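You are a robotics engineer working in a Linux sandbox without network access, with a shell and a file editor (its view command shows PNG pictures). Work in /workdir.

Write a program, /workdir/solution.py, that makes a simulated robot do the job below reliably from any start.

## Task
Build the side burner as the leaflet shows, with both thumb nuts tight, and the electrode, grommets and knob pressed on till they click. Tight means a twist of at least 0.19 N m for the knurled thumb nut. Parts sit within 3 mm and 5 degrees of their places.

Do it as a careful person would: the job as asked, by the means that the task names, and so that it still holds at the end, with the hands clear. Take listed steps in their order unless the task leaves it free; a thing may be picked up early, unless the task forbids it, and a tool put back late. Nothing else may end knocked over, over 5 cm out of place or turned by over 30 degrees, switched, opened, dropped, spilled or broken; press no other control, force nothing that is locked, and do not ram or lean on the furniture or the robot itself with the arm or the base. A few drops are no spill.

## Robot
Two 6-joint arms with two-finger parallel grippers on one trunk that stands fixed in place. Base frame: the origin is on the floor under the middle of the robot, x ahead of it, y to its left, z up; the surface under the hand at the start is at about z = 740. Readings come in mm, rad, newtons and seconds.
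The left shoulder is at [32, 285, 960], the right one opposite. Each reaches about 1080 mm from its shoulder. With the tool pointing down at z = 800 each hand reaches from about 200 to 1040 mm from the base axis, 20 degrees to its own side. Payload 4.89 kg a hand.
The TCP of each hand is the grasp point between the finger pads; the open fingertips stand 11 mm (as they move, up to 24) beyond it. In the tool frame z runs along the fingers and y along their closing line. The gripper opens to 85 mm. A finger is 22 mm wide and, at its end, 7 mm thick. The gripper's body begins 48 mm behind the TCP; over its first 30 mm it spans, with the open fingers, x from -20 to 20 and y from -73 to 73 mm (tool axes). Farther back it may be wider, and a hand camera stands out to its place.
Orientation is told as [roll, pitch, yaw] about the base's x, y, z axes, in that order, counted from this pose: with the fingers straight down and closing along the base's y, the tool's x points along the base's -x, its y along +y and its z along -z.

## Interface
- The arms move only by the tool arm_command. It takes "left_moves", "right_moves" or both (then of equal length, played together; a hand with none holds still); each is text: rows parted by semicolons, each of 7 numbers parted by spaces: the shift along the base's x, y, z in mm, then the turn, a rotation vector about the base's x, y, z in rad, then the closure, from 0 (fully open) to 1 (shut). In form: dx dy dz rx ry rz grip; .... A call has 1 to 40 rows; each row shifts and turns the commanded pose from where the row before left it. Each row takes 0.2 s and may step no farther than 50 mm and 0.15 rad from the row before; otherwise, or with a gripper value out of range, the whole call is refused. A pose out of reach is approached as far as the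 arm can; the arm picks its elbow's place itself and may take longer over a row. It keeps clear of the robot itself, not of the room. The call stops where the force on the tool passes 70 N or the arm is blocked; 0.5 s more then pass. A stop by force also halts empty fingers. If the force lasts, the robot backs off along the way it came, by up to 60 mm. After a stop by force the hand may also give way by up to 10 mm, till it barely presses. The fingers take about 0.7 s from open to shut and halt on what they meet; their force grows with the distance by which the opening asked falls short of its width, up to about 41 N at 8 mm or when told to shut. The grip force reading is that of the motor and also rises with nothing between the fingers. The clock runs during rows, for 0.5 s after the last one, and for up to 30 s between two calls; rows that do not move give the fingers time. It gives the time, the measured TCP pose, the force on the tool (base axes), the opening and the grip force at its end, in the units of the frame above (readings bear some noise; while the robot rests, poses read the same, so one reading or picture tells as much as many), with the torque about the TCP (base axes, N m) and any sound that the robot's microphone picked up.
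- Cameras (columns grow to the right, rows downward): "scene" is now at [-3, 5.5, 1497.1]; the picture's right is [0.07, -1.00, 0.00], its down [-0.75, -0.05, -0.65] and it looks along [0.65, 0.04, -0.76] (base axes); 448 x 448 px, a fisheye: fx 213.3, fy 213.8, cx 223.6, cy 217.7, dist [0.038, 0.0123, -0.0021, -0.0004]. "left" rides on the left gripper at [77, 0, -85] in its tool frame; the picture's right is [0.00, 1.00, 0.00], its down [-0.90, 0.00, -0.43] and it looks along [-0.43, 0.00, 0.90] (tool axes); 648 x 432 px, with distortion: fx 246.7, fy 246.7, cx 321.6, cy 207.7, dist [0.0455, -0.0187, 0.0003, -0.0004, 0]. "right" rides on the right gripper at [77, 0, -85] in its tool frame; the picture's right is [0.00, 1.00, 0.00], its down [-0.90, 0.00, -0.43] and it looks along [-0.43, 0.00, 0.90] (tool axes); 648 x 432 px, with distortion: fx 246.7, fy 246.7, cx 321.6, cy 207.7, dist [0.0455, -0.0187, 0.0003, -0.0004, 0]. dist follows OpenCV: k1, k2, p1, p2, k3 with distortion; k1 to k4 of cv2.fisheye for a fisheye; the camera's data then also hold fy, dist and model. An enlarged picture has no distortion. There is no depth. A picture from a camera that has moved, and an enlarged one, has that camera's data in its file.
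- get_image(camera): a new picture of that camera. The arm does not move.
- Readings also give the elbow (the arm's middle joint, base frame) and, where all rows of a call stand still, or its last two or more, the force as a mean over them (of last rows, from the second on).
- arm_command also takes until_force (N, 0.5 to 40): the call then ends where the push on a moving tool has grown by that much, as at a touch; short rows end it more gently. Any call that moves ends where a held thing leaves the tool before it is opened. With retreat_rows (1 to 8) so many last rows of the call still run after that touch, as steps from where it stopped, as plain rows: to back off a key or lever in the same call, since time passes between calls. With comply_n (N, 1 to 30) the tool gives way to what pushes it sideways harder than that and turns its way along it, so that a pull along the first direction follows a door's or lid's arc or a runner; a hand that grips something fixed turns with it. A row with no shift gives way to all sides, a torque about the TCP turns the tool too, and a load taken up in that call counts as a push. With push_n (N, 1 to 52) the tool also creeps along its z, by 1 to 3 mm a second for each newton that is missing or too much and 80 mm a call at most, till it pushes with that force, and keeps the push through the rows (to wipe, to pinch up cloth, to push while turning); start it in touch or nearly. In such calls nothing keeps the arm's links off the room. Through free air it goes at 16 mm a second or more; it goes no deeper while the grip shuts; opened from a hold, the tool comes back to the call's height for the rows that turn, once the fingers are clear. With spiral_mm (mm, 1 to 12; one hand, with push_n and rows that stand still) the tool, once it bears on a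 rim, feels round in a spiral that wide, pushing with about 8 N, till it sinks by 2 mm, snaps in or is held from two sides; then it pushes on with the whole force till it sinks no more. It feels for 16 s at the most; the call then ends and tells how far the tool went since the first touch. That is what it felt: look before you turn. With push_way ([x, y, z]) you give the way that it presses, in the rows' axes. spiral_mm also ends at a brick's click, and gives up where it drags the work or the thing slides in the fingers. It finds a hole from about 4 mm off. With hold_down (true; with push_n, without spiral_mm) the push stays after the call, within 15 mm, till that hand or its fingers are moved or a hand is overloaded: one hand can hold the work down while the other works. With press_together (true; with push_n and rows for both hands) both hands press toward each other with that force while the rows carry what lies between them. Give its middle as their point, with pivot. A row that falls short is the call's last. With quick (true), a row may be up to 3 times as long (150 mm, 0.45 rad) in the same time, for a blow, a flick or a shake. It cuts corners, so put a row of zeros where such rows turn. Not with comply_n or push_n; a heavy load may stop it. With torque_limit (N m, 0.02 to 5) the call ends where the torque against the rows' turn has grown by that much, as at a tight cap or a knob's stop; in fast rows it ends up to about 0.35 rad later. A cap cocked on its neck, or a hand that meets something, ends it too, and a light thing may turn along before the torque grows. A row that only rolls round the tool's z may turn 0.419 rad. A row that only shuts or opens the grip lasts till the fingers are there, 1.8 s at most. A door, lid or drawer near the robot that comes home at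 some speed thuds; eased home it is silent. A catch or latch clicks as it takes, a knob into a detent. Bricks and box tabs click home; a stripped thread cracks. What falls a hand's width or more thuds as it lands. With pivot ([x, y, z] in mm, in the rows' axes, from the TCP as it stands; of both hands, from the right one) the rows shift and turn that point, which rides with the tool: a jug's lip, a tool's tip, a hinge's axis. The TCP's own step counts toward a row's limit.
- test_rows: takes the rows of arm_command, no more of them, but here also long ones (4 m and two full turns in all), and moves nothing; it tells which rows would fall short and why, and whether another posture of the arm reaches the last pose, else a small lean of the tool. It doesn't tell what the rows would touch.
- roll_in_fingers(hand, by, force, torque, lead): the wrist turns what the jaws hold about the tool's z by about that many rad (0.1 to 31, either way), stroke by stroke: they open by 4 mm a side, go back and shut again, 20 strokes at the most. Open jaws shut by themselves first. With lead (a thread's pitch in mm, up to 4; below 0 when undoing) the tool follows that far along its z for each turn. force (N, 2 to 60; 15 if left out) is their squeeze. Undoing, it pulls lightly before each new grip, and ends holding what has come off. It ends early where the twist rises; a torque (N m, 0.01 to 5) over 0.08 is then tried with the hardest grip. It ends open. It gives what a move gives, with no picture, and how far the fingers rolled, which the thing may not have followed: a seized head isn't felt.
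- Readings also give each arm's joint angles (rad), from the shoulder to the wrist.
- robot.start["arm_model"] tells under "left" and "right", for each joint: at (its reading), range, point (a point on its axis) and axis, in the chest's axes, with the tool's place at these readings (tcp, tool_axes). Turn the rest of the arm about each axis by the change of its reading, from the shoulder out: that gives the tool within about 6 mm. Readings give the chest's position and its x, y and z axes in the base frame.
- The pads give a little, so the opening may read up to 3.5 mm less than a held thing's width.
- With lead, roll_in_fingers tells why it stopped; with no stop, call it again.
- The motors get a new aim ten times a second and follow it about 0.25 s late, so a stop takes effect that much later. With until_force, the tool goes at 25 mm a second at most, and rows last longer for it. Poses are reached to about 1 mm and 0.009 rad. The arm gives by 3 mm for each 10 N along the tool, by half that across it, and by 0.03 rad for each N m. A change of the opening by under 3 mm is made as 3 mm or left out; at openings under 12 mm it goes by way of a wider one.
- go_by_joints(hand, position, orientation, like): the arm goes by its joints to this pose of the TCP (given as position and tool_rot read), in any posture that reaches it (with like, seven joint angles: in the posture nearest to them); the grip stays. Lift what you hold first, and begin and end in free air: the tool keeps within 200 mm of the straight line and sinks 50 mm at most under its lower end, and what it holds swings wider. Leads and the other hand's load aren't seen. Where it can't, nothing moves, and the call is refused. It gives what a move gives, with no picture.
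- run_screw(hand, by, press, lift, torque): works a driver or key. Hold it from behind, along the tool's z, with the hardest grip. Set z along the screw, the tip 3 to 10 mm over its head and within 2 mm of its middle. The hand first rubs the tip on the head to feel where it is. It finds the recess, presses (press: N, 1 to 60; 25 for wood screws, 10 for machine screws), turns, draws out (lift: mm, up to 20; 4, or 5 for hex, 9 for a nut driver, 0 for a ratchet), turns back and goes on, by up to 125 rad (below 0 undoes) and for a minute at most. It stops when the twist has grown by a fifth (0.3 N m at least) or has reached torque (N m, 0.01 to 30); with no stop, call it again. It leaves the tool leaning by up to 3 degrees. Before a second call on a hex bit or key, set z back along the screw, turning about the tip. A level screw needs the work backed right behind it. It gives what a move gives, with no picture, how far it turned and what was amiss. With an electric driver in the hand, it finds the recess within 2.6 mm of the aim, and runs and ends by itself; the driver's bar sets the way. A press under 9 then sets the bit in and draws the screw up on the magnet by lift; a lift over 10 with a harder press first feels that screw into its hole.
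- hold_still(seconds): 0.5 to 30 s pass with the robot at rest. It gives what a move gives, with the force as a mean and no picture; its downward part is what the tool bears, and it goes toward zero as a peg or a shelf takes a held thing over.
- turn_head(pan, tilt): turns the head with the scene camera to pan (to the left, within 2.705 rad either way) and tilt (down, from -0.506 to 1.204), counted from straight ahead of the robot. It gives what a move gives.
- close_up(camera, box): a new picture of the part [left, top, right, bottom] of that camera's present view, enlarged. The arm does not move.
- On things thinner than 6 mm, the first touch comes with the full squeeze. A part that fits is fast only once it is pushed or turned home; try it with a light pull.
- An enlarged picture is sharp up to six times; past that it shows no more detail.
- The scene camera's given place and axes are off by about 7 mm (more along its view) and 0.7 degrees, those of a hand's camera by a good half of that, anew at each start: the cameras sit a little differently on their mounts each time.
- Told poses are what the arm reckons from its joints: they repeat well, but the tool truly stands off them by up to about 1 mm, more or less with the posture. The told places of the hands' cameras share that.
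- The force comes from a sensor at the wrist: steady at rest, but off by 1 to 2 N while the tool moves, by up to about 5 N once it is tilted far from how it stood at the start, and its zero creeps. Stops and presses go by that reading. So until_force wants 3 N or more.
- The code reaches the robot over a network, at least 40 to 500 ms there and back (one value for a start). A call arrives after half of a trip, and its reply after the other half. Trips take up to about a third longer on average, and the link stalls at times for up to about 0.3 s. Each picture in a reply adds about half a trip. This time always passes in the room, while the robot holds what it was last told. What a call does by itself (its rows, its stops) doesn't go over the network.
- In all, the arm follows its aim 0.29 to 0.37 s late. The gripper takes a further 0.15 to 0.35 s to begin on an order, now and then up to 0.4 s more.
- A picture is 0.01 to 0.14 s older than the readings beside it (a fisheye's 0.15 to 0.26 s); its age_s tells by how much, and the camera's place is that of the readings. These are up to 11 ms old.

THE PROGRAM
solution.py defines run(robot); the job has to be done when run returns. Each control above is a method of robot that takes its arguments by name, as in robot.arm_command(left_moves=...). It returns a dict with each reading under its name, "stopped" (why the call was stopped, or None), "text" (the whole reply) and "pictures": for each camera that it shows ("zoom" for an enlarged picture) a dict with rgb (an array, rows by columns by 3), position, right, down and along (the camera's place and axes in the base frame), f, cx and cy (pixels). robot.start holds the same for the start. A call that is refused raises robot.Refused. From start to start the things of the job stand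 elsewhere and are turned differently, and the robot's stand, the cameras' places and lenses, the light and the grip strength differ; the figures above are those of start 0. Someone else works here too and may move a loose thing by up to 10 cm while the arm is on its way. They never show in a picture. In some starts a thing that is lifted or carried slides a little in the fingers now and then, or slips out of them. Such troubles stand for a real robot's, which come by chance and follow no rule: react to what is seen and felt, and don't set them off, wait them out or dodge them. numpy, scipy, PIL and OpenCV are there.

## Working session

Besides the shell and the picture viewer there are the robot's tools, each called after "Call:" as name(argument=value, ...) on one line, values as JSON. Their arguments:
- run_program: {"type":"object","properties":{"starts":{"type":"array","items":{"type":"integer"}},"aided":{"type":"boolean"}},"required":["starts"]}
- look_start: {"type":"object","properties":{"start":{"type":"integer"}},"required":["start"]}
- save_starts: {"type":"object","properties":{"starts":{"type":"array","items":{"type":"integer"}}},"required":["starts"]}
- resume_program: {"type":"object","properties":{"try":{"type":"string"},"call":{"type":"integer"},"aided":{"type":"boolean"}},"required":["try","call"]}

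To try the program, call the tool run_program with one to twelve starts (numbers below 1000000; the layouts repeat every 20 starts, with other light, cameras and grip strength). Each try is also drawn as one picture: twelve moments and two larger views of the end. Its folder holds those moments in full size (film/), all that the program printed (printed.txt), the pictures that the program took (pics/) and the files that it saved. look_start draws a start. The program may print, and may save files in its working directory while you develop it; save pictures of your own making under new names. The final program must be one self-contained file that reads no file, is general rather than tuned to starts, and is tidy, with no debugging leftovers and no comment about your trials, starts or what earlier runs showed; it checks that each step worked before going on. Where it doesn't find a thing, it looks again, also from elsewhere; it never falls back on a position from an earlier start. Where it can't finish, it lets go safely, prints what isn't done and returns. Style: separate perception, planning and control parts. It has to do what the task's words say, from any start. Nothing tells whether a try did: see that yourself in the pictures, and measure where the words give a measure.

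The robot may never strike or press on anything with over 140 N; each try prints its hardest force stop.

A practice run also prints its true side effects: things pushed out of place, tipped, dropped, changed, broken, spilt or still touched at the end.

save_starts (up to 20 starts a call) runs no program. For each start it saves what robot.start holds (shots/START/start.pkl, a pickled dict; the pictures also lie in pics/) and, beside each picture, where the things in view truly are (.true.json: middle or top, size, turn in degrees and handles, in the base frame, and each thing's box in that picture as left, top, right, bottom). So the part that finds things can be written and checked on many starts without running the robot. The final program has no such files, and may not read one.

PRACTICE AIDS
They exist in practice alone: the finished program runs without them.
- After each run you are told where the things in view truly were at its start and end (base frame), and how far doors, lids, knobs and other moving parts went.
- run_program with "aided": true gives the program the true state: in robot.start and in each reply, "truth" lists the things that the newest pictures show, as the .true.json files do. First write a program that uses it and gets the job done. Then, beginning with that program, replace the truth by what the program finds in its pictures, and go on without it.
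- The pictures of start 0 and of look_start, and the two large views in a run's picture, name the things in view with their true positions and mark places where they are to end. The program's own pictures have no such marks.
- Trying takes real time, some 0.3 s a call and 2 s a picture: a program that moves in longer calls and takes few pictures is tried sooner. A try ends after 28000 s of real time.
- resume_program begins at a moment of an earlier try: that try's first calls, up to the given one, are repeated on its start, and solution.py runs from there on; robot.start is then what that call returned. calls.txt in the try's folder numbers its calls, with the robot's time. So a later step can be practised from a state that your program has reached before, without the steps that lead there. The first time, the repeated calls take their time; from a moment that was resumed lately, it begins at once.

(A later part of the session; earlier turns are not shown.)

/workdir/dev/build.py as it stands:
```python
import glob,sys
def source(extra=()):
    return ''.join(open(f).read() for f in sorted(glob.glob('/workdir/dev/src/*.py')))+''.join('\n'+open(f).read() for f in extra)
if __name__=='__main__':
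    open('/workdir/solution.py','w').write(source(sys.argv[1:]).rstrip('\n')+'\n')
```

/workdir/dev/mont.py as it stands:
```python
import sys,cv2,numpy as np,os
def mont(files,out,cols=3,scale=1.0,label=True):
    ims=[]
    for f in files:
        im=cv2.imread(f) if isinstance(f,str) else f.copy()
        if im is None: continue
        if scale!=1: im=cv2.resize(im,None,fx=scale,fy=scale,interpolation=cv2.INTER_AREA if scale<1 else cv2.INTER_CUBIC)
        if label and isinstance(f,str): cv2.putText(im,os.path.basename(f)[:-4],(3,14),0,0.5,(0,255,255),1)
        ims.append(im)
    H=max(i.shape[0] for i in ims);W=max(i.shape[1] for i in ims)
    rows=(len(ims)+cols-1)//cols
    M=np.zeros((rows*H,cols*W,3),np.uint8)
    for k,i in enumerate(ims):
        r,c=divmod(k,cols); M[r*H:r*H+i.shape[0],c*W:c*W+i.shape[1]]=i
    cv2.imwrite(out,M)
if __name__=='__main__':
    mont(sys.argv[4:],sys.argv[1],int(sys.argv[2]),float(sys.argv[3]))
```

```bash
cd /workdir; ls; ls dev dev/src runs; wc -l dev/src/*.py; cat dev/src/00_base.py dev/src/10_shapes.py
```

```text
dev
pics
runs
shots
solution.py
start0
dev:
S.py
ba1.py
build.py
cam.py
e1.py
e2.py
e3.py
e4.py
e5.py
e6.py
k1.py
mont.py
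r2.py
r3.py
rect.py
src
t1.py
xl2.py
xlib.py

dev/src:
00_base.py
10_shapes.py
20_view.py
50_arm.py
70_hand.py

runs:
002_start0
003_start0
004_start0
005_start13
006_start0
007_start0
008_start0
009_start0
010_start0
  115 dev/src/00_base.py
  204 dev/src/10_shapes.py
  224 dev/src/20_view.py
   67 dev/src/50_arm.py
   81 dev/src/70_hand.py
  691 total
"""Builds the side burner as its leaflet shows.

Lengths are in mm, angles in rad, forces in N, all in the robot's base frame unless said otherwise.
The file has four parts: the things' shapes, perception, planning and control; the job comes last.
"""
import itertools
import math
from dataclasses import dataclass, field

import cv2
import numpy as np
from scipy.optimize import least_squares
from scipy.spatial.transform import Rotation

# ======================================================================================
# Geometry
# ======================================================================================

EX, EY, UP = np.eye(3)
TOOL_DOWN = np.diag([-1.0, 1.0, -1.0])


def vec(*values):
    return np.array(values, float)


def norm(v):
    return float(np.linalg.norm(v))


def unit(v):
    v = np.asarray(v, float)
    return v / np.maximum(np.linalg.norm(v, axis=-1, keepdims=True), 1e-12)


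def turn(rotvec):
    return cv2.Rodrigues(np.asarray(rotvec, float))[0]


def turn_of(matrix):
    return Rotation.from_matrix(matrix).as_rotvec()


def spin(angle):
    return turn(UP * angle)


def heading(angle):
    return vec(math.cos(angle), math.sin(angle), 0)


def bearing(v):
    return math.atan2(v[1], v[0])


def wrap(angle, period=2 * math.pi):
    return (angle + period / 2) % period - period / 2


def swing(a, b):
    """The rotation vector that takes the unit vector a to b by the shortest way."""
    axis = np.cross(a, b)
    if norm(axis) < 1e-9:
        return np.zeros(3) if a @ b > 0 else math.pi * unit(np.cross(a, EX + 0.1 * EY))
    return unit(axis) * math.atan2(norm(axis), a @ b)


class Pose:
    """A rigid transform: the place p and the axes R of a frame."""

    def __init__(self, p=(0, 0, 0), R=None):
        self.p = np.array(p, float)
        self.R = np.eye(3) if R is None else np.array(R, float)

    def __call__(self, points):
        return np.asarray(points, float) @ self.R.T + self.p

    def __matmul__(self, other):
        return Pose(self(other.p), self.R @ other.R)

    def local(self, points):
        return (np.asarray(points, float) - self.p) @ self.R

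    def inverse(self):
        return Pose(-self.p @ self.R, self.R.T)

    def shifted(self, shift):
        return Pose(self.p + shift, self.R)

    def nudged(self, twist):
        """Shifted by twist[:3] and turned about its own origin by twist[3:]."""
        return Pose(self.p + twist[:3], turn(twist[3:]) @ self.R)

    @property
    def axis(self):
        return self.R[:, 2]

    @property
    def yaw(self):
        return bearing(self.R[:, 0])

    @property
    def tilt(self):
        return math.acos(np.clip(self.R[2, 2], -1, 1))


def tool_axes(yaw, lean=(0, 0, 0)):
    """The tool's axes: fingers down, turned by yaw, then leant by a level rotation vector."""
    return turn(lean) @ spin(yaw) @ TOOL_DOWN


def yaw_and_lean(R):
    lean = swing(-UP, R[:, 2])
    return bearing((turn(-lean) @ R @ TOOL_DOWN)[:, 0]), lean


# ======================================================================================
# Shapes
# ======================================================================================

class Block:
    """A box from low to high in a frame of its own."""

    def __init__(self, low, high, frame=None):
        self.low, self.high = np.minimum(low, high).astype(float), np.maximum(low, high).astype(float)
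        self.frame = frame or Pose()

    def corners(self):
        return self.frame(list(itertools.product(*zip(self.low, self.high))))

    def edges(self, eye, pitch):
        points, tangents = [], []
        for k in range(3):
            i, j = (k + 1) % 3, (k + 2) % 3
            count = int((self.high[k] - self.low[k]) / pitch)
            for a, b in itertools.product((self.low[i], self.high[i]), (self.low[j], self.high[j])):
                line = np.zeros((count, 3))
                line[:, i], line[:, j] = a, b
                line[:, k] = np.linspace(self.low[k], self.high[k], count + 2)[1:-1]
                points.append(line)
                tangents.append(np.tile(self.frame.R[:, k], (count, 1)))
        return self.frame(np.vstack(points)), np.vstack(tangents)

    def hides(self, points, eye, margin=-0.15):
        start = self.frame.local(points)
        way = self.frame.local(eye) - start
        way = np.where(np.abs(way) < 1e-9, 1e-9, way)
        a, b = (self.low - margin - start) / way, (self.high + margin - start) / way
        enter, leave = np.minimum(a, b).max(-1), np.maximum(a, b).min(-1)
        return (enter < leave) & (leave > 0) & (enter < 1)

    def distance(self, points):
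        local = self.frame.local(points)
        out = np.maximum(self.low - local, local - self.high)
        return np.linalg.norm(np.maximum(out, 0), axis=-1) + np.minimum(out.max(-1), 0)

    def skin(self, pitch):
        axes = [np.linspace(a, b, int(math.ceil((b - a) / pitch)) + 1) for a, b in zip(self.low, self.high)]
        grid = np.stack(np.meshgrid(*axes, indexing="ij"), -1).reshape(-1, 3)
        return self.frame(grid[((grid == self.low) | (grid == self.high)).any(1)])


class Lathe:
    """A turned solid about a vertical axis: (radius, height) corners of its outside and of its bore."""

    def __init__(self, outside, bore=(), at=(0, 0, 0)):
        self.outside, self.bore = np.array(outside, float), np.array(bore, float).reshape(-1, 2)
        self.at = np.array(at, float)

    def _circles(self, corners, pitch):
        points, tangents = [], []
        for radius, height in corners:
            angle = np.linspace(0, 2 * math.pi, max(10, int(2 * math.pi * radius / pitch)), endpoint=False)
            cos, sin = np.cos(angle), np.sin(angle)
            points.append(np.c_[radius * cos, radius * sin, 0 * cos + height])
            tangents.append(np.c_[-sin, cos, 0 * cos])
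        return points, tangents

    def edges(self, eye, pitch):
        points, tangents = self._circles(np.vstack([self.outside, self.bore]), pitch)
        eye = eye - self.at
        for (r0, z0), (r1, z1) in zip(self.outside, self.outside[1:]):
            if z1 - z0 < 2:
                continue
            cosine = (r0 + (r1 - r0) * (eye[2] - z0) / (z1 - z0)) / max(norm(eye[:2]), 1e-6)
            if abs(cosine) < 1:
                part = np.linspace(0, 1, int((z1 - z0) / pitch) + 3)[1:-1, None]
                for side in (-1, 1):
                    out = heading(bearing(eye) + side * math.acos(cosine))
                    low, high = out * r0 + UP * z0, out * r1 + UP * z1
                    points.append(low + part * (high - low))
                    tangents.append(np.tile(unit(high - low), (len(part), 1)))
        return np.vstack(points) + self.at, np.vstack(tangents)

    def hides(self, points, eye):
        radius, low, high = self.outside[:, 0].max(), self.outside[0, 1], self.outside[-1, 1]
        start, way = points - self.at, unit(eye - points)
        nearest = -np.sum((start - UP * (low + high) / 2) * way, -1)
        span = math.hypot(radius, (high - low) / 2)
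        along = np.maximum(nearest[:, None] + np.linspace(-span, span, 40), 0.3)
        along = np.c_[along, np.tile([0.6, 1.2], (len(points), 1))]
        probe = start[:, None] + along[..., None] * way[:, None]
        r, z = np.hypot(probe[..., 0], probe[..., 1]), probe[..., 2]
        solid = (z > low + 0.1) & (z < high - 0.1) & (r < np.interp(z, *self.outside.T[::-1]) - 0.12)
        if len(self.bore):
            solid &= r > np.interp(z, *self.bore.T[::-1], left=-1) + 0.12
        return solid.any(1)

    def skin(self, pitch):
        outline = np.vstack([[0, self.outside[0, 1]], self.outside, [0, self.outside[-1, 1]]])
        rings = [np.linspace(a, b, int(norm(b - a) / pitch) + 1, endpoint=False)
                 for a, b in zip(outline, outline[1:])]
        return np.vstack(self._circles(np.vstack(rings), pitch)[0]) + self.at


class Mark:
    """A closed outline on a surface, such as a hole's rim: seen, but hiding nothing."""

    def __init__(self, corners):
        self.corners = np.array(corners, float)

    @classmethod
    def circle(cls, middle, radius):
        return cls([middle + radius * heading(a) for a in np.linspace(0, 2 * math.pi, 24, endpoint=False)])

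    def edges(self, eye, pitch):
        points, tangents = [], []
        for a, b in zip(self.corners, np.roll(self.corners, -1, 0)):
            count = max(1, int(norm(b - a) / pitch))
            points.append(a + (np.arange(count)[:, None] + 0.5) / count * (b - a))
            tangents.append(np.tile(unit(b - a), (count, 1)))
        return np.vstack(points), np.vstack(tangents)


class Shape:
    """Solids and marks in a thing's frame, whose z is up when the thing stands as it is built in."""

    def __init__(self, solids, marks=(), pitch=1.0, plain=False):
        self.solids, self.pitch = list(solids), pitch
        self.drawn = list(marks) if plain else self.solids + list(marks)
        self.skin = np.vstack([solid.skin(max(2.0, pitch)) for solid in self.solids])

    def hides(self, points, eye):
        return np.any([solid.hides(points, eye) for solid in self.solids], 0)

    def edges(self, eye):
        """Points on the edges that can be seen from eye, and the edges' directions there."""
        points, tangents = map(np.vstack, zip(*[part.edges(eye, self.pitch) for part in self.drawn]))
        seen = ~self.hides(points, eye)
        return points[seen], tangents[seen]


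def rectangle(low, high, z):
    return Mark([(low[0], low[1], z), (high[0], low[1], z), (high[0], high[1], z), (low[0], high[1], z)])


# The pan's frame lies in its top, at the gas jet; y runs to the wind guards' side.
TABLE_Z, PAN_HEIGHT, BOARD_HEIGHT = 740.0, 50.0, 14.0
STUDS = [vec(-62, 0, 0), vec(62, 0, 0)]
STUD_HEIGHT, STUD_PITCH = 12.0, 1.0
ELECTRODE_HOLE = vec(0, -44, 0)
GROMMET_HOLES = [vec(-70, -70, 0), vec(70, -70, 0), vec(70, 70, 0), vec(-70, 70, 0)]
STEM = vec(75, -117, 0)
GUARD_CORNER, GUARD_LEG, GUARD_HEIGHT = vec(112, 97, 0), 101.0, 55.0
CLIPS = [Block((side * x0, y0, 0), (side * x1, y1, 12)) for side in (-1, 1)
         for x0, x1, y0, y1 in ((105, 119, 20, 40), (35, 55, 90, 104))]
PAN = Shape(
    [Block((-130, -150, -PAN_HEIGHT), (130, 110, 0)), Block((-151, -96, -32), (-130, -84, -20)), *CLIPS,
     Lathe([(4, 0), (4, 17)], at=STEM), *[Lathe([(3, 0), (3, STUD_HEIGHT)], at=stud) for stud in STUDS]],
    [rectangle((-130, -150), (130, 110), 0), Mark.circle(STEM + UP * 1.5, 11), Mark.circle(ELECTRODE_HOLE, 4.5),
     *[Mark.circle(hole, 5.5) for hole in GROMMET_HOLES]], pitch=5.0, plain=True)
BOARD = Shape(
    [Block((-125, -55, 0), (125, 55, BOARD_HEIGHT)),
     *[Lathe([(2.5, 0), (2.5, 12)], at=(x, 30, BOARD_HEIGHT)) for x in (-100, -40)]],
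    [rectangle((-125, -55), (125, 55), BOARD_HEIGHT)], pitch=4.0, plain=True)

# Each part's frame has its origin in the middle of its underside (a guard's: under its corner).
BASE = Shape([Lathe([(27, 0), (27, 22)], [(20, 0), (20, 20.5), (21.5, 22)]),
              Block((24, -11, 0), (74, 11, 4)), Block((-74, -11, 0), (-24, 11, 4))],
             [Mark.circle(stud + UP * 4, 4) for stud in STUDS], pitch=2.0)
NUT = Shape([Lathe([(8, 0), (8, 4), (12.4, 4.01), (12.4, 14.6)], [(3.2, 0), (3.2, 14.6)])])
ELECTRODE = Shape([Lathe([(3, 0), (4, 1), (4, 9), (6, 9.01), (6, 31.5), (4.5, 33)]), Lathe([(1, 33), (1, 40)])])
GROMMET = Shape([Lathe([(4, 0), (5, 1), (5, 7), (9, 7.01), (9, 19)], [(3.7, 10), (3.7, 17.5), (5.2, 19)])])
RING = Shape([Lathe([(19, 0), (19, 6), (28.4, 6.01), (28.4, 18)], [(15, 0), (15, 16.5), (16.5, 18)])], pitch=2.0)
CAP = Shape([Lathe([(14, 0), (14, 6), (29, 6.01), (29, 13), (27, 15)])], pitch=2.0)
KNOB = Shape([Lathe([(19, 0), (19, 3.5), (17, 6), (16, 24.5), (14, 26.5)])],
             [rectangle((-14, -1.3), (-1.5, 1.3), 27)], pitch=1.5)
SUPPORT = Shape(
    [solid for quarter in [Pose(R=spin(k * math.pi / 2)) for k in range(4)] for solid in (
        Lathe([(3.2, 0), (3.2, 7), (5.6, 7.01), (5.6, 52)], at=quarter(vec(70, 70, 0))),
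        Block((-66, 67, 24), (66, 73, 35), quarter),
        Block((21, -2.5, 44), (100, 2.5, 55), quarter @ Pose(R=spin(math.pi / 4))))], pitch=3.0)
GUARD = Shape([Block((-0.75, -0.75, 0), (GUARD_LEG, 0.75, GUARD_HEIGHT)),
               Block((-0.75, -0.75, 0), (0.75, GUARD_LEG, GUARD_HEIGHT))], pitch=3.0)

# The gripper, in the tool's frame.
FULL_OPENING = 85.0
CAMERA_PLACE = vec(76.7, 0, -84.5)
CAMERA_AXES = turn(EY * -0.4446) @ spin(math.pi / 2)


def fingertip(opening):
    """How far the fingertips stand beyond the TCP."""
    return float(np.interp(opening, [0, 10, 25, 40, 55, 70, 85], [24.2, 24.5, 24.1, 22.7, 20.2, 16.7, 11.0]))


def finger_blocks(opening, closing_to=None):
    """The fingers and their links; with closing_to, the room that they sweep as they close."""
    face, tip = opening / 2, fingertip(opening)
    pieces = [(11, face, face + 7, tip - 38, tip), (7.5, face + 7, face + 14, tip - 42, tip - 6),
              (19.5, face, face + 14, tip - 62, tip - 40), (13.5, face, face + 31, tip - 62, tip - 41),
              (20, 0, max(face + 33, 55), -78, tip - 62)]
    if closing_to is not None:
        pieces.append((11, closing_to / 2, closing_to / 2 + 7, tip - 38, fingertip(closing_to)))
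    return [Block((-x, side * y0, z0), (x, side * y1, z1)) for x, y0, y1, z0, z1 in pieces for side in (-1, 1)]


BODY_BLOCKS = [Block((-39, -73, -150), (39, 73, -78)), Block((39, -30, -130), (102, 30, -72))]
```

```bash
cd /workdir; cat dev/src/20_view.py dev/src/50_arm.py dev/src/70_hand.py
```

```text
# ======================================================================================
# Perception: cameras and edges
# ======================================================================================

class View:
    """One picture of a hand's camera. mount is that camera's true pose in the frame of its told one."""

    def __init__(self, picture, opening, mount=None):
        u, _, vt = np.linalg.svd(np.array([picture["right"], picture["down"], picture["along"]], float).T)
        self.told = Pose(picture["position"], u @ vt)
        self.tool = self.told @ Pose(CAMERA_PLACE, CAMERA_AXES).inverse()
        self.camera = self.told @ (mount or Pose())
        self.focal = vec(picture["f"], picture.get("fy", picture["f"]))
        self.middle = vec(picture["cx"], picture["cy"]) - 0.5
        self.distortion = np.array(picture.get("dist", np.zeros(5)), float)
        self.rgb = np.asarray(picture["rgb"])[..., :3]
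        self.size = vec(*self.rgb.shape[1::-1])
        self.logs = np.log(cv2.GaussianBlur(self.rgb.astype(np.float32), (0, 0), 0.8) + 12)
        self.fingers = finger_blocks(opening)

    @property
    def eye(self):
        return self.camera.p

    def project(self, points, camera=None):
        local = (camera or self.camera).local(points)
        depth = np.maximum(local[..., 2], 1e-3)
        x, y = np.clip(local[..., 0] / depth, -1.9, 1.9), np.clip(local[..., 1] / depth, -1.3, 1.3)
        k1, k2, p1, p2, k3 = self.distortion
        r2 = x * x + y * y
        stretch = 1 + r2 * (k1 + r2 * (k2 + r2 * k3))
        bent = np.stack([x * stretch + 2 * p1 * x * y + p2 * (r2 + 2 * x * x),
                         y * stretch + p1 * (r2 + 2 * y * y) + 2 * p2 * x * y], -1)
        return np.where(local[..., 2:] > 1, bent * self.focal + self.middle, -1e4)

    def rays(self, pixels):
        matrix = np.array([[self.focal[0], 0, self.middle[0]], [0, self.focal[1], self.middle[1]], [0, 0, 1]])
        flat = cv2.undistortPoints(np.array(pixels, float).reshape(-1, 1, 2), matrix, self.distortion)[:, 0]
        return unit(np.c_[flat, np.ones(len(flat))] @ self.camera.R.T).reshape(np.shape(pixels)[:-1] + (3,))

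    def at_height(self, pixels, z):
        rays = self.rays(pixels)
        return self.eye + rays * (z - self.eye[2]) / np.minimum(rays[..., 2:], -1e-3)

    def pixel_size(self, points):
        return np.maximum(self.camera.local(points)[..., 2], 1) / self.focal[0]

    def inside(self, pixels, border=2):
        return ((pixels >= border) & (pixels < self.size - 1 - border)).all(-1)

    def behind_fingers(self, points, margin=1.0):
        local, eye = self.tool.local(points), self.tool.local(self.eye)
        return np.any([block.hides(local, eye, margin) for block in self.fingers], 0)

    def free_pixels(self, margin=3.0):
        """A mask of the pixels that the gripper doesn't cover."""
        mask = np.ones(self.rgb.shape[:2], np.uint8)
        for block in self.fingers:
            skin = Block(block.low - margin, block.high + margin).skin(12)
            pixels = self.project(self.tool(skin))
            pixels = pixels[pixels[:, 0] > -1e4]
            cv2.fillConvexPoly(mask, cv2.convexHull(np.round(pixels).astype(np.int32)), 0)
        return mask

    def sample(self, image, pixels):
        flat = np.asarray(pixels, np.float32).reshape(-1, pixels.shape[-2], 2)
        found = cv2.remap(image, flat, None, cv2.INTER_LINEAR, borderMode=cv2.BORDER_REPLICATE)
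        return found.reshape(pixels.shape[:-1] + image.shape[2:])


class Plan:
    """A level grid of points, onto which pictures are redrawn as if from straight above."""

    def __init__(self, low, high, z, cell):
        self.low, self.cell, self.z = np.array(low[:2], float), cell, z
        x, y = np.meshgrid(np.arange(low[0], high[0], cell), np.arange(low[1], high[1], cell))
        self.points = np.stack([x, y, np.full_like(x, z)], -1)

    def draw(self, view, image):
        """The redrawn image, and where it holds anything."""
        pixels = view.project(self.points)
        free = view.sample(view.free_pixels() * np.uint8(255), pixels) > 250
        return view.sample(image, pixels), view.inside(pixels) & free

    def place(self, cells):
        cells = np.asarray(cells, float)
        return np.concatenate([self.low + cells * self.cell, np.full(cells.shape[:-1] + (1,), self.z)], -1)

    def cells(self, points):
        return (np.asarray(points)[..., :2] - self.low) / self.cell


class EdgeMatch:
    """The picture's edges that lie next to a shape's visible edges, within reach mm."""

    def __init__(self, view, shape, pose, reach, others=()):
        points, tangents = shape.edges(pose.local(view.eye))
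        world = pose(points)
        keep = view.inside(view.project(world)) & ~view.behind_fingers(world)
        for other_shape, other_pose in others:
            if keep.any():
                keep[keep] = ~other_shape.hides(other_pose.local(world[keep]), other_pose.local(view.eye))
        self.view, self.points, world = view, points[keep], world[keep]
        self.scale = view.pixel_size(world)
        pixels = view.project(world)
        self.normal = unit(view.project(pose(self.points + 0.2 * tangents[keep])) - pixels)[:, ::-1] * (1, -1)
        self.target, self.weight = pixels, np.zeros(len(pixels))
        if len(pixels):
            self._search(pixels, max(1.5, reach / float(np.median(self.scale))))

    def _search(self, pixels, reach):
        step = max(0.5, reach / 24)
        offsets = step * np.arange(-math.ceil(reach / step) - 3, math.ceil(reach / step) + 4)
        across = pixels[:, None] + offsets[:, None] * self.normal[:, None]
        along = (self.normal[:, ::-1] * (1, -1))[:, None]
        colour = sum(self.view.sample(self.view.logs, across + k * along) for k in (-1.5, 0, 1.5)) / 3
        change = np.linalg.norm(colour[:, 4:] - colour[:, :-4], axis=-1)
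        offsets = offsets[2:-2]
        peak = (change[:, 1:-1] >= change[:, :-2]) & (change[:, 1:-1] > change[:, 2:])
        strength = change ** 2 / (change ** 2 + 0.15 ** 2)
        best = 1 + np.argmax(peak * (change ** 0.7 * np.exp(-(offsets / reach) ** 2))[:, 1:-1], 1)
        rows = np.arange(len(pixels))
        before, here, after = (change[rows, best + k] for k in (-1, 0, 1))
        fraction = np.clip(0.5 * (before - after) / np.minimum(before - 2 * here + after, -1e-9), -1, 1)
        self.target = pixels + (offsets[best] + fraction * step)[:, None] * self.normal
        self.weight = strength[rows, best] * peak[rows, best - 1]

    def gaps(self, pose, camera=None):
        return np.sum((self.view.project(pose(self.points), camera) - self.target) * self.normal, -1) * self.scale


def settle(gaps_of, weight, count, spread, stiffness):
    """The count parameters that close the gaps best, ignoring gaps much wider than spread."""
    values, step = np.zeros(count), 1e-3
    gaps = gaps_of(values)
    slopes = np.stack([(gaps_of(step * one) - gaps) / step for one in np.eye(count)], 1)
    for _ in range(5):
        trust = weight / (1 + ((gaps + slopes @ values) / spread) ** 2) ** 2
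        weighted = slopes.T * trust
        values = np.linalg.solve(weighted @ slopes + np.diag(stiffness * np.ones(count)), -weighted @ gaps)
    return values


def freedoms(shifts=(), turns=(), size=20.0):
    """Columns of twists: shifts along and turns about the given axes, the turns scaled to move size by 1 mm."""
    return np.array([[*axis, 0, 0, 0] for axis in shifts] + [[0, 0, 0, *(axis / size)] for axis in turns]).T


def fit_pose(shape, pose, views, free, reaches=(3, 2, 1.2, 0.8, 0.6), others=()):
    """Moves the shape, as free allows, onto the pictures' edges. Gives its pose and how well it fits (0 to 1)."""
    support = 0.0
    for reach in reaches:
        matches = [EdgeMatch(view, shape, pose, reach, others) for view in views]
        weight = np.concatenate([match.weight for match in matches])
        if weight.sum() < 4:
            return pose, 0.0

        def gaps_of(values):
            moved = pose.nudged(free @ values)
            return np.concatenate([match.gaps(moved) for match in matches])

        values = settle(gaps_of, weight, free.shape[1], reach * 0.7, 0.05)
        slack = np.maximum(0.35, 0.7 * np.concatenate([match.scale for match in matches]))
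        support = float(np.mean(weight * np.exp(-0.5 * (gaps_of(values) / slack) ** 2)))
        pose = pose.nudged(free @ values)
    return pose, support


LEVEL = freedoms((EX, EY), (UP,), 80.0)


def spot_pan(view):
    """The pan's rough pose, from the pattern of its dark holes; None where that isn't seen."""
    plan = Plan(view.eye - 520, view.eye + 520, TABLE_Z + PAN_HEIGHT, 1.5)
    bright, valid = plan.draw(view, view.logs.mean(2))
    around = cv2.morphologyEx(bright, cv2.MORPH_CLOSE, cv2.getStructuringElement(cv2.MORPH_ELLIPSE, (21, 21)))
    dark = (around - bright > 0.45) & valid
    _, _, stats, middles = cv2.connectedComponentsWithStats(dark.astype(np.uint8))
    width, height, area = (stats[:, 2:] * (plan.cell, plan.cell, plan.cell ** 2)).T
    spots = plan.place(middles[(area > 20) & (np.maximum(width, height) < 34) & (area > 0.45 * width * height)])
    pattern = np.array([*GROMMET_HOLES, ELECTRODE_HOLE, STEM])
    best, best_score = None, 3.3
    for (i, j), (a, b) in itertools.product(itertools.permutations(range(4), 2), itertools.combinations(spots, 2)):
        if abs(norm(b - a) / norm(pattern[j] - pattern[i]) - 1) > 0.06:
            continue
        axes = spin(bearing(b - a) - bearing(pattern[j] - pattern[i]))
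        pose = Pose((a + b) / 2 - axes @ (pattern[i] + pattern[j]) / 2, axes)
        miss = np.linalg.norm(pose(pattern)[:, None] - spots, axis=-1).min(1)
        hits = np.exp(-0.5 * (miss / 6) ** 2)
        if hits.sum() > best_score and hits[4:].max() > 0.5:
            best, best_score = pose, hits.sum()
    return best


def calibrate(views, pan):
    """Finds the camera's true mount and the pan's pose from views of the bare pan with the hand turned."""
    mount = Pose()
    for view in views:
        seen = spot_pan(view)
        view.start = seen if seen is not None and norm(seen.p - pan.p) < 30 else pan
    matches = []
    for view in views:
        own, _ = fit_pose(PAN, view.start, [view], LEVEL, (6, 4))
        own, _ = fit_pose(PAN, own, [view], freedoms(np.eye(3), np.eye(3), 100.0), (5, 3, 2, 1.2))
        matches.append(EdgeMatch(view, PAN, own, 1.2))
    camera_free, pan_free = freedoms(np.eye(3), np.eye(3), 200.0), freedoms(np.eye(3), (UP,), 100.0)
    for spread in (20, 5, 1, 0.5, 0.4):
        weight = np.concatenate([match.weight for match in matches] + [[20.0]])

        def gaps_of(values):
            moved, pose = mount.nudged(camera_free @ values[:6]), pan.nudged(pan_free @ values[6:])
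            height = 0.1 * (pose.p[2] - TABLE_Z - PAN_HEIGHT)
            return np.concatenate([match.gaps(pose, match.view.told @ moved) for match in matches] + [[height]])

        values = settle(gaps_of, weight, 10, spread, 1e-3)
        support = float(np.mean(weight[:-1] * np.exp(-0.5 * (gaps_of(values)[:-1] / 0.5) ** 2)))
        mount, pan = mount.nudged(camera_free @ values[:6]), pan.nudged(pan_free @ values[6:])
        for view in views:
            view.camera = view.told @ mount
        if spread <= 1:
            matches = [EdgeMatch(view, PAN, pan, 1.0) for view in views]
    return mount, pan, support


# ======================================================================================
# Planning
# ======================================================================================

class Arm:
    """One arm's kinematics, in the posture family that it starts in."""

    def __init__(self, model, chest):
        moving = [k for k, axis in enumerate(model["axis"]) if norm(axis) > 0.5]
        self.rest = np.array(model["at"])[moving]
        self.limits = np.array(model["range"])[moving]
        self.points = chest(np.array(model["point"])[moving])
        self.axes = unit(np.array(model["axis"])[moving] @ chest.R.T)
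        self.tool = chest @ Pose(model["tcp"], np.array(model["tool_axes"]).T)

    def forward(self, joints):
        """The tool's pose, and each joint's point and axis."""
        moved, points, axes = Pose(), [], []
        for point, axis, angle in zip(self.points, self.axes, joints - self.rest):
            points.append(moved(point))
            axes.append(moved.R @ axis)
            R = turn(axis * angle)
            moved = moved @ Pose(point - R @ point, R)
        return moved @ self.tool, np.array(points), np.array(axes)

    def joints_for(self, pose, margin=0.06):
        """The joint angles that reach the pose with some room left at every joint, or None."""
        joints = self.rest.copy()
        slew = wrap(bearing(pose.p - self.points[0]) - bearing(self.tool.p - self.points[0]))
        joints[0] += slew * self.axes[0, 2]
        joints[5] += (yaw_and_lean(pose.R)[0] - yaw_and_lean(self.tool.R)[0] - slew) * self.axes[5, 2]
        for _ in range(25):
            tool, points, axes = self.forward(joints)
            error = np.r_[(pose.p - tool.p) / 300, turn_of(pose.R @ tool.R.T)]
            if norm(error) < 5e-4:
                joints[5] = wrap(joints[5])
                free = np.minimum(joints - self.limits[:, 0], self.limits[:, 1] - joints)
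                upright_wrist = abs(math.sin(joints[4])) > 0.35
                return joints if free.min() > margin and free[2] > 0.2 and upright_wrist else None
            slopes = np.c_[np.cross(axes, tool.p - points) / 300, axes].T
            step = np.linalg.solve(slopes.T @ slopes + 1e-3 * np.eye(6), slopes.T @ error)
            joints += step * min(1, 0.5 / np.abs(step).max())
        return None

    def unwound_yaw(self, pose):
        """The tool's yaw, counted on so that a steady change between two poses stays in the wrist's range."""
        yaw = yaw_and_lean(pose.R)[0]
        joints = self.joints_for(pose, -0.2)
        if joints is None:
            return yaw
        rough = yaw_and_lean(self.tool.R)[0] + ((joints - self.rest) * self.axes[:, 2])[[0, 5]].sum()
        return rough + wrap(yaw - rough)

    def path(self, start, end, step=45.0, turn_step=0.13):
        """Poses along the straight line from start to end, easing in and out."""
        yaws = vec(self.unwound_yaw(start), self.unwound_yaw(end))
        if norm(turn_of(end.R @ start.R.T)) < 0.3 and abs(yaws[1] - yaws[0]) > 4 and norm(end.p - start.p) < 20:
            yaws[1] = yaws[0] + wrap(yaws[1] - yaws[0])
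        leans = [yaw_and_lean(pose.R)[1] for pose in (start, end)]
        length = max(norm(end.p - start.p) / step, (abs(yaws[1] - yaws[0]) + norm(leans[1] - leans[0])) / turn_step)
        count = max(1, math.ceil(length))
        speeds = np.r_[0.5, np.ones(count - 1), 0.5] if count > 1 else np.ones(1)
        return [Pose(start.p + part * (end.p - start.p),
                     tool_axes(yaws[0] + part * (yaws[1] - yaws[0]), leans[0] + part * (leans[1] - leans[0])))
                for part in np.cumsum(speeds) / speeds.sum()]


# ======================================================================================
# Control
# ======================================================================================

class Hand:
    """One arm with its gripper and camera. Its pose is kept in the frame of its camera's told places."""

    def __init__(self, robot, side):
        start = robot.start
        self.robot, self.side, self.reply = robot, side, start
        self.arm = Arm(start["arm_model"][side], Pose(start["chest position"], np.array(start["chest axes"]).T))
        self.mount = Pose()
        self.asked_opening = FULL_OPENING
        self.first_view = View(start["pictures"][side], self.opening)
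        self.pose = self.first_view.tool
        self.offset = self.pose.p - self.reading("position")

    def reading(self, name):
        return np.array(self.reply[f"{self.side}_{name}"], float)

    @property
    def opening(self):
        return float(self.reading("gripper_width"))

    @property
    def measured(self):
        axes = Rotation.from_euler("xyz", self.reading("tool_rot")).as_matrix() @ TOOL_DOWN
        return Pose(self.reading("position") + self.offset, axes)

    def follow(self, poses, **options):
        """Moves through the poses, one row each. Tells why it stopped, or None."""
        closure = min(1.0, max(0.0, 1 - self.asked_opening / FULL_OPENING))
        for first in range(0, len(poses), 40):
            rows = []
            for pose in poses[first:first + 40]:
                rows.append(" ".join(f"{x:.5f}" for x in (*(pose.p - self.pose.p),
                                                          *turn_of(pose.R @ self.pose.R.T), closure)))
                self.pose = pose
            self.reply = self.robot.arm_command(**{f"{self.side}_moves": ";".join(rows)}, **options)
            if self.reply["stopped"] or "push_n" in options or "comply_n" in options:
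                self.pose = self.measured
            if self.reply["stopped"]:
                return self.reply["stopped"]
        return None

    def move(self, *targets, speed=225.0, **options):
        poses = []
        for start, end in zip((self.pose, *targets), targets):
            poses += self.arm.path(start, end, speed * 0.2)
        return self.follow(poses, **options)

    def shift(self, shift, **options):
        return self.move(self.pose.shifted(shift), **options)

    def stay(self, rows=1, **options):
        return self.follow([self.pose] * rows, **options)

    def set_opening(self, opening):
        self.asked_opening = opening
        self.stay()

    def look(self, points=None, border=4.0):
        """A picture; with points, an enlarged one of them."""
        if points is None:
            picture = self.robot.get_image(camera=self.side)["pictures"][self.side]
        else:
            whole = self.first_view
            camera = self.pose @ Pose(CAMERA_PLACE, CAMERA_AXES) @ self.mount
            pixels = whole.project(points, camera)
            pad = border * whole.focal[0] / norm(np.mean(points, 0) - camera.p)
            low, high = pixels.min(0) - pad, pixels.max(0) + pad
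            half = whole.size / 2 * np.clip(((high - low) / whole.size).max(), 1 / 6, 1)
            middle = np.clip((low + high) / 2, half, whole.size - half)
            box = [int(round(x)) for x in (*(middle - half), *(middle + half))]
            picture = self.robot.close_up(camera=self.side, box=box)["pictures"]["zoom"]
        view = View(picture, self.opening, self.mount)
        self.pose = view.tool
        self.offset = 0.5 * (self.offset + self.pose.p - self.reading("position"))
        return view
```

```bash
cd /workdir; cat dev/xl2.py dev/e6.py dev/S.py; cat runs/010_start0/calls.txt | cut -c1-220
```

```text
import pickle
LOG=[]
def show(h,tag=''):
    st=h.reply
    extra=[l for l in st['text'].split('\n') if not l.startswith(('left_','right_','chest','head','time_s','left joints','right joints'))]
    print(tag,h.side,st['time_s'],h.measured.p.round(1),st[h.side+'_tool_rot'],'F',st[h.side+'_ft_force'],'T',st[h.side+'_torque'],'w',h.opening,st[h.side+'_grasp_force'],extra,flush=True)
def truth(h,name):
    return [t for t in h.reply['truth'] if t['name'].endswith(name)]
def snap(h,tag,points=None,border=4):
    v=h.look(points,border)
    pic=dict(rgb=v.rgb,position=v.told.p,right=v.told.R[:,0],down=v.told.R[:,1],along=v.told.R[:,2],f=v.focal[0],fy=v.focal[1],cx=v.middle[0]+.5,cy=v.middle[1]+.5,dist=v.distortion)
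    LOG.append((tag,h.side,pic,h.opening,h.mount.p,h.mount.R)); return v
def savelog(): pickle.dump(LOG,open('log.pkl','wb'))
def over(h,pose,z=900):
    zz=max(z,pose.p[2])
    h.move(Pose([*h.pose.p[:2],max(zz,h.pose.p[2])],h.pose.R),Pose([*pose.p[:2],zz],pose.R),pose)
def camat(p,R): return Pose(np.array(p)-R@CAMERA_PLACE,R)
def calib(h,pan):
    views=[]; mid=pan(vec(0,-20,0))
    for yaw,pitch,back,up in [(0,0,50,270),(-1.57,0,30,200),(1.57,0,30,200),(0,-0.4,120,150),(2.5,0,50,270),(0,0,0,140)]:
        tgt=camat(mid-heading(yaw)*back+UP*up,tool_axes(yaw,spin(yaw)@EY*pitch))
        over(h,tgt,880); want=h.pose; views.append(snap(h,'cal'))
        print('track',(h.pose.p-want.p).round(2),(turn_of(h.pose.R@want.R.T)*1000).round(1))
    h.mount,pan,s=calibrate(views,pan); print('mount',h.mount.p,turn_of(h.mount.R),pan.p,pan.yaw,s)
    return pan
def run(robot):
    L,R=Hand(robot,'left'),Hand(robot,'right')
    T={n:truth(L,n) for n in ['ring','cap','base','support','grommet','nut','knob','electrode','guard']}
    pan=spot_pan(L.first_view)
    panL=calib(L,pan)
    over(L,Pose([500,450,950],tool_axes(0)))
    panR=calib(R,pan)
    over(R,Pose([500,-400,950],tool_axes(0)))
    savelog()
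    h=L; pan=panL
    c=vec(*T['base'][0]['centre'][:2],740); yaw=math.radians(T['base'][0]['yaw']+180)
    over(h,camat(c+UP*190,tool_axes(yaw)),880)
    P=Pose(c,spin(yaw)); v=snap(h,'base',P(BASE.skin),8); P,s=fit_pose(BASE,P,[v],freedoms((EX,EY),(UP,),50)); print('base',P.p,P.yaw,s)
    h.asked_opening=75; g=Pose(P.p+UP*(6+fingertip(54)),tool_axes(P.yaw)); h.move(g.shifted(UP*50),g); h.set_opening(0); show(h,'grip')
    inh=h.pose.inverse()@P
    tgt=Pose(pan.p,spin(pan.yaw))@inh.inverse()
    over(h,tgt.shifted(UP*20),880)
    v=snap(h,'base_in',(h.pose@inh)(BASE.skin),8)
    Q,s=fit_pose(BASE,h.pose@inh,[v],freedoms(np.eye(3),np.eye(3),50)); d=(h.pose@inh).inverse()@Q; print('inhand',d.p,turn_of(d.R),s)
    h.move(tgt.shifted(UP*15)); h.move(tgt.shifted(UP*-2),speed=10,until_force=5); show(h,'down'); print(tgt.p)
    h.set_opening(70); h.shift(UP*70); v=snap(h,'base_on',pan(BASE.skin),8); Q,s=fit_pose(BASE,pan,[v],freedoms(np.eye(3),np.eye(3),50)); d=pan.inverse()@Q; print('placed',d.p,turn_of(d.R),s)
    for k,(h,pan) in enumerate([(L,panL),(R,panR)]):
        if k==1: over(L,Pose([500,450,950],tool_axes(0)))
        c=vec(*T['nut'][k]['centre'][:2],740)
        h.asked_opening=45
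        over(h,camat(c+UP*190,tool_axes(0)),880)
        P=Pose(c); v=snap(h,'nut',P(NUT.skin),8); P,s=fit_pose(NUT,P,[v],freedoms((EX,EY))); print('nut',P.p,s)
        g=Pose(P.p+UP*(3+fingertip(25)),tool_axes(0)); h.move(g.shifted(UP*50),g); h.set_opening(0); show(h,'grip')
        inh=h.pose.inverse()@P
        tgt=Pose(pan(STUDS[1-k]+UP*12))@inh.inverse()
        tgt=tgt.shifted(vec(1.5*k,0,0))
        over(h,tgt.shifted(UP*10),880)
        v=snap(h,'nut_in',(h.pose@inh)(NUT.skin),8)
        Q,s=fit_pose(NUT,h.pose@inh,[v],freedoms(np.eye(3),(EX,EY),12)); d=(h.pose@inh).inverse()@Q; print('inhand',d.p,turn_of(d.R),s)
        h.move(tgt.shifted(UP*3)); h.move(tgt.shifted(UP*-9),speed=5,until_force=4); show(h,'down'); print(tgt.p)
        if k==1: h.stay(2,push_n=8,spiral_mm=4); show(h,'spiral')
        for i in range(3):
            h.reply=robot.roll_in_fingers(hand=h.side,by=31,lead=1.0,torque=0.3); h.pose=h.measured; h.asked_opening=h.opening; show(h,'roll')
            v=snap(h,'nut_roll',Pose(pan(STUDS[1-k]+UP*8))(NUT.skin),8)
            if 'twist' in h.reply['text']: break
        h.shift(UP*70); v=snap(h,'nut_on',Pose(pan(STUDS[1-k]+UP*4))(NUT.skin),8); print(truth(h,'nut'))
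    savelog()
import build as _b, glob as _g
for _f in sorted(_g.glob('/workdir/dev/src/*.py')): exec(compile(open(_f).read(),_f,'exec'))
import pickle, json, time
from mont import mont
np.set_printoptions(precision=3,suppress=True,linewidth=200)
def overlay(view,items,scale=1):
    im=cv2.resize(view.rgb[...,::-1].copy(),None,fx=scale,fy=scale,interpolation=cv2.INTER_CUBIC)
    for shape,pose in items:
        pts,_=shape.edges(pose.local(view.eye)); w=pose(pts)
        if len(w)==0: continue
        hid=view.behind_fingers(w)
        for (u,v),h in zip((view.project(w)+.5)*scale-.5,hid):
            if -5<u<5000 and -5<v<5000: cv2.circle(im,(int(round(u*16)),int(round(v*16))),12,(255,0,255) if h else (0,255,255),-1,cv2.LINE_AA,4)
    return im
1 2.8 s arm_command
2 3.1 s get_image
3 7.4 s arm_command
4 7.7 s get_image
5 14.3 s arm_command
6 14.7 s get_image
7 19.5 s arm_command
8 19.8 s get_image
9 26.6 s arm_command
10 26.9 s get_image
11 32.6 s arm_command
12 32.9 s get_image
13 38.2 s arm_command
14 41.5 s arm_command
15 41.9 s get_image
16 46.2 s arm_command
17 46.5 s get_image
18 53.1 s arm_command
19 53.7 s get_image
20 58.6 s arm_command
21 58.9 s get_image
22 65.6 s arm_command
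23 65.9 s get_image
24 71.7 s arm_command
25 72.0 s get_image
26 74.6 s arm_command
27 78.0 s arm_command
28 78.3 s close_up
29 80.7 s arm_command
30 83.0 s arm_command
31 86.1 s arm_command
32 86.4 s close_up
33 87.8 s arm_command
34 89.7 s arm_command
35 91.2 s arm_command
36 92.7 s arm_command
37 93.0 s close_up
38 97.5 s arm_command
39 97.8 s close_up
40 100.1 s arm_command
41 102.3 s arm_command
42 105.2 s arm_command
43 105.5 s close_up
44 106.8 s arm_command
45 108.4 s arm_command
46 129.1 s roll_in_fingers
47 129.4 s close_up
48 132.0 s roll_in_fingers
49 132.3 s close_up
50 134.9 s roll_in_fingers
51 135.2 s close_up
52 136.9 s arm_command
53 137.2 s close_up
54 140.5 s arm_command
55 142.4 s arm_command
56 142.7 s close_up
57 146.8 s arm_command
58 149.2 s arm_command
59 153.3 s arm_command
60 153.6 s close_up
61 154.9 s arm_command
62 156.8 s arm_command
63 161.4 s arm_command
64 227.3 s roll_in_fingers
65 227.6 s close_up
66 291.5 s roll_in_fingers
67 291.8 s close_up
68 329.0 s roll_in_fingers
69 329.4 s close_up
70 331.0 s arm_command
71 331.3 s close_up
```

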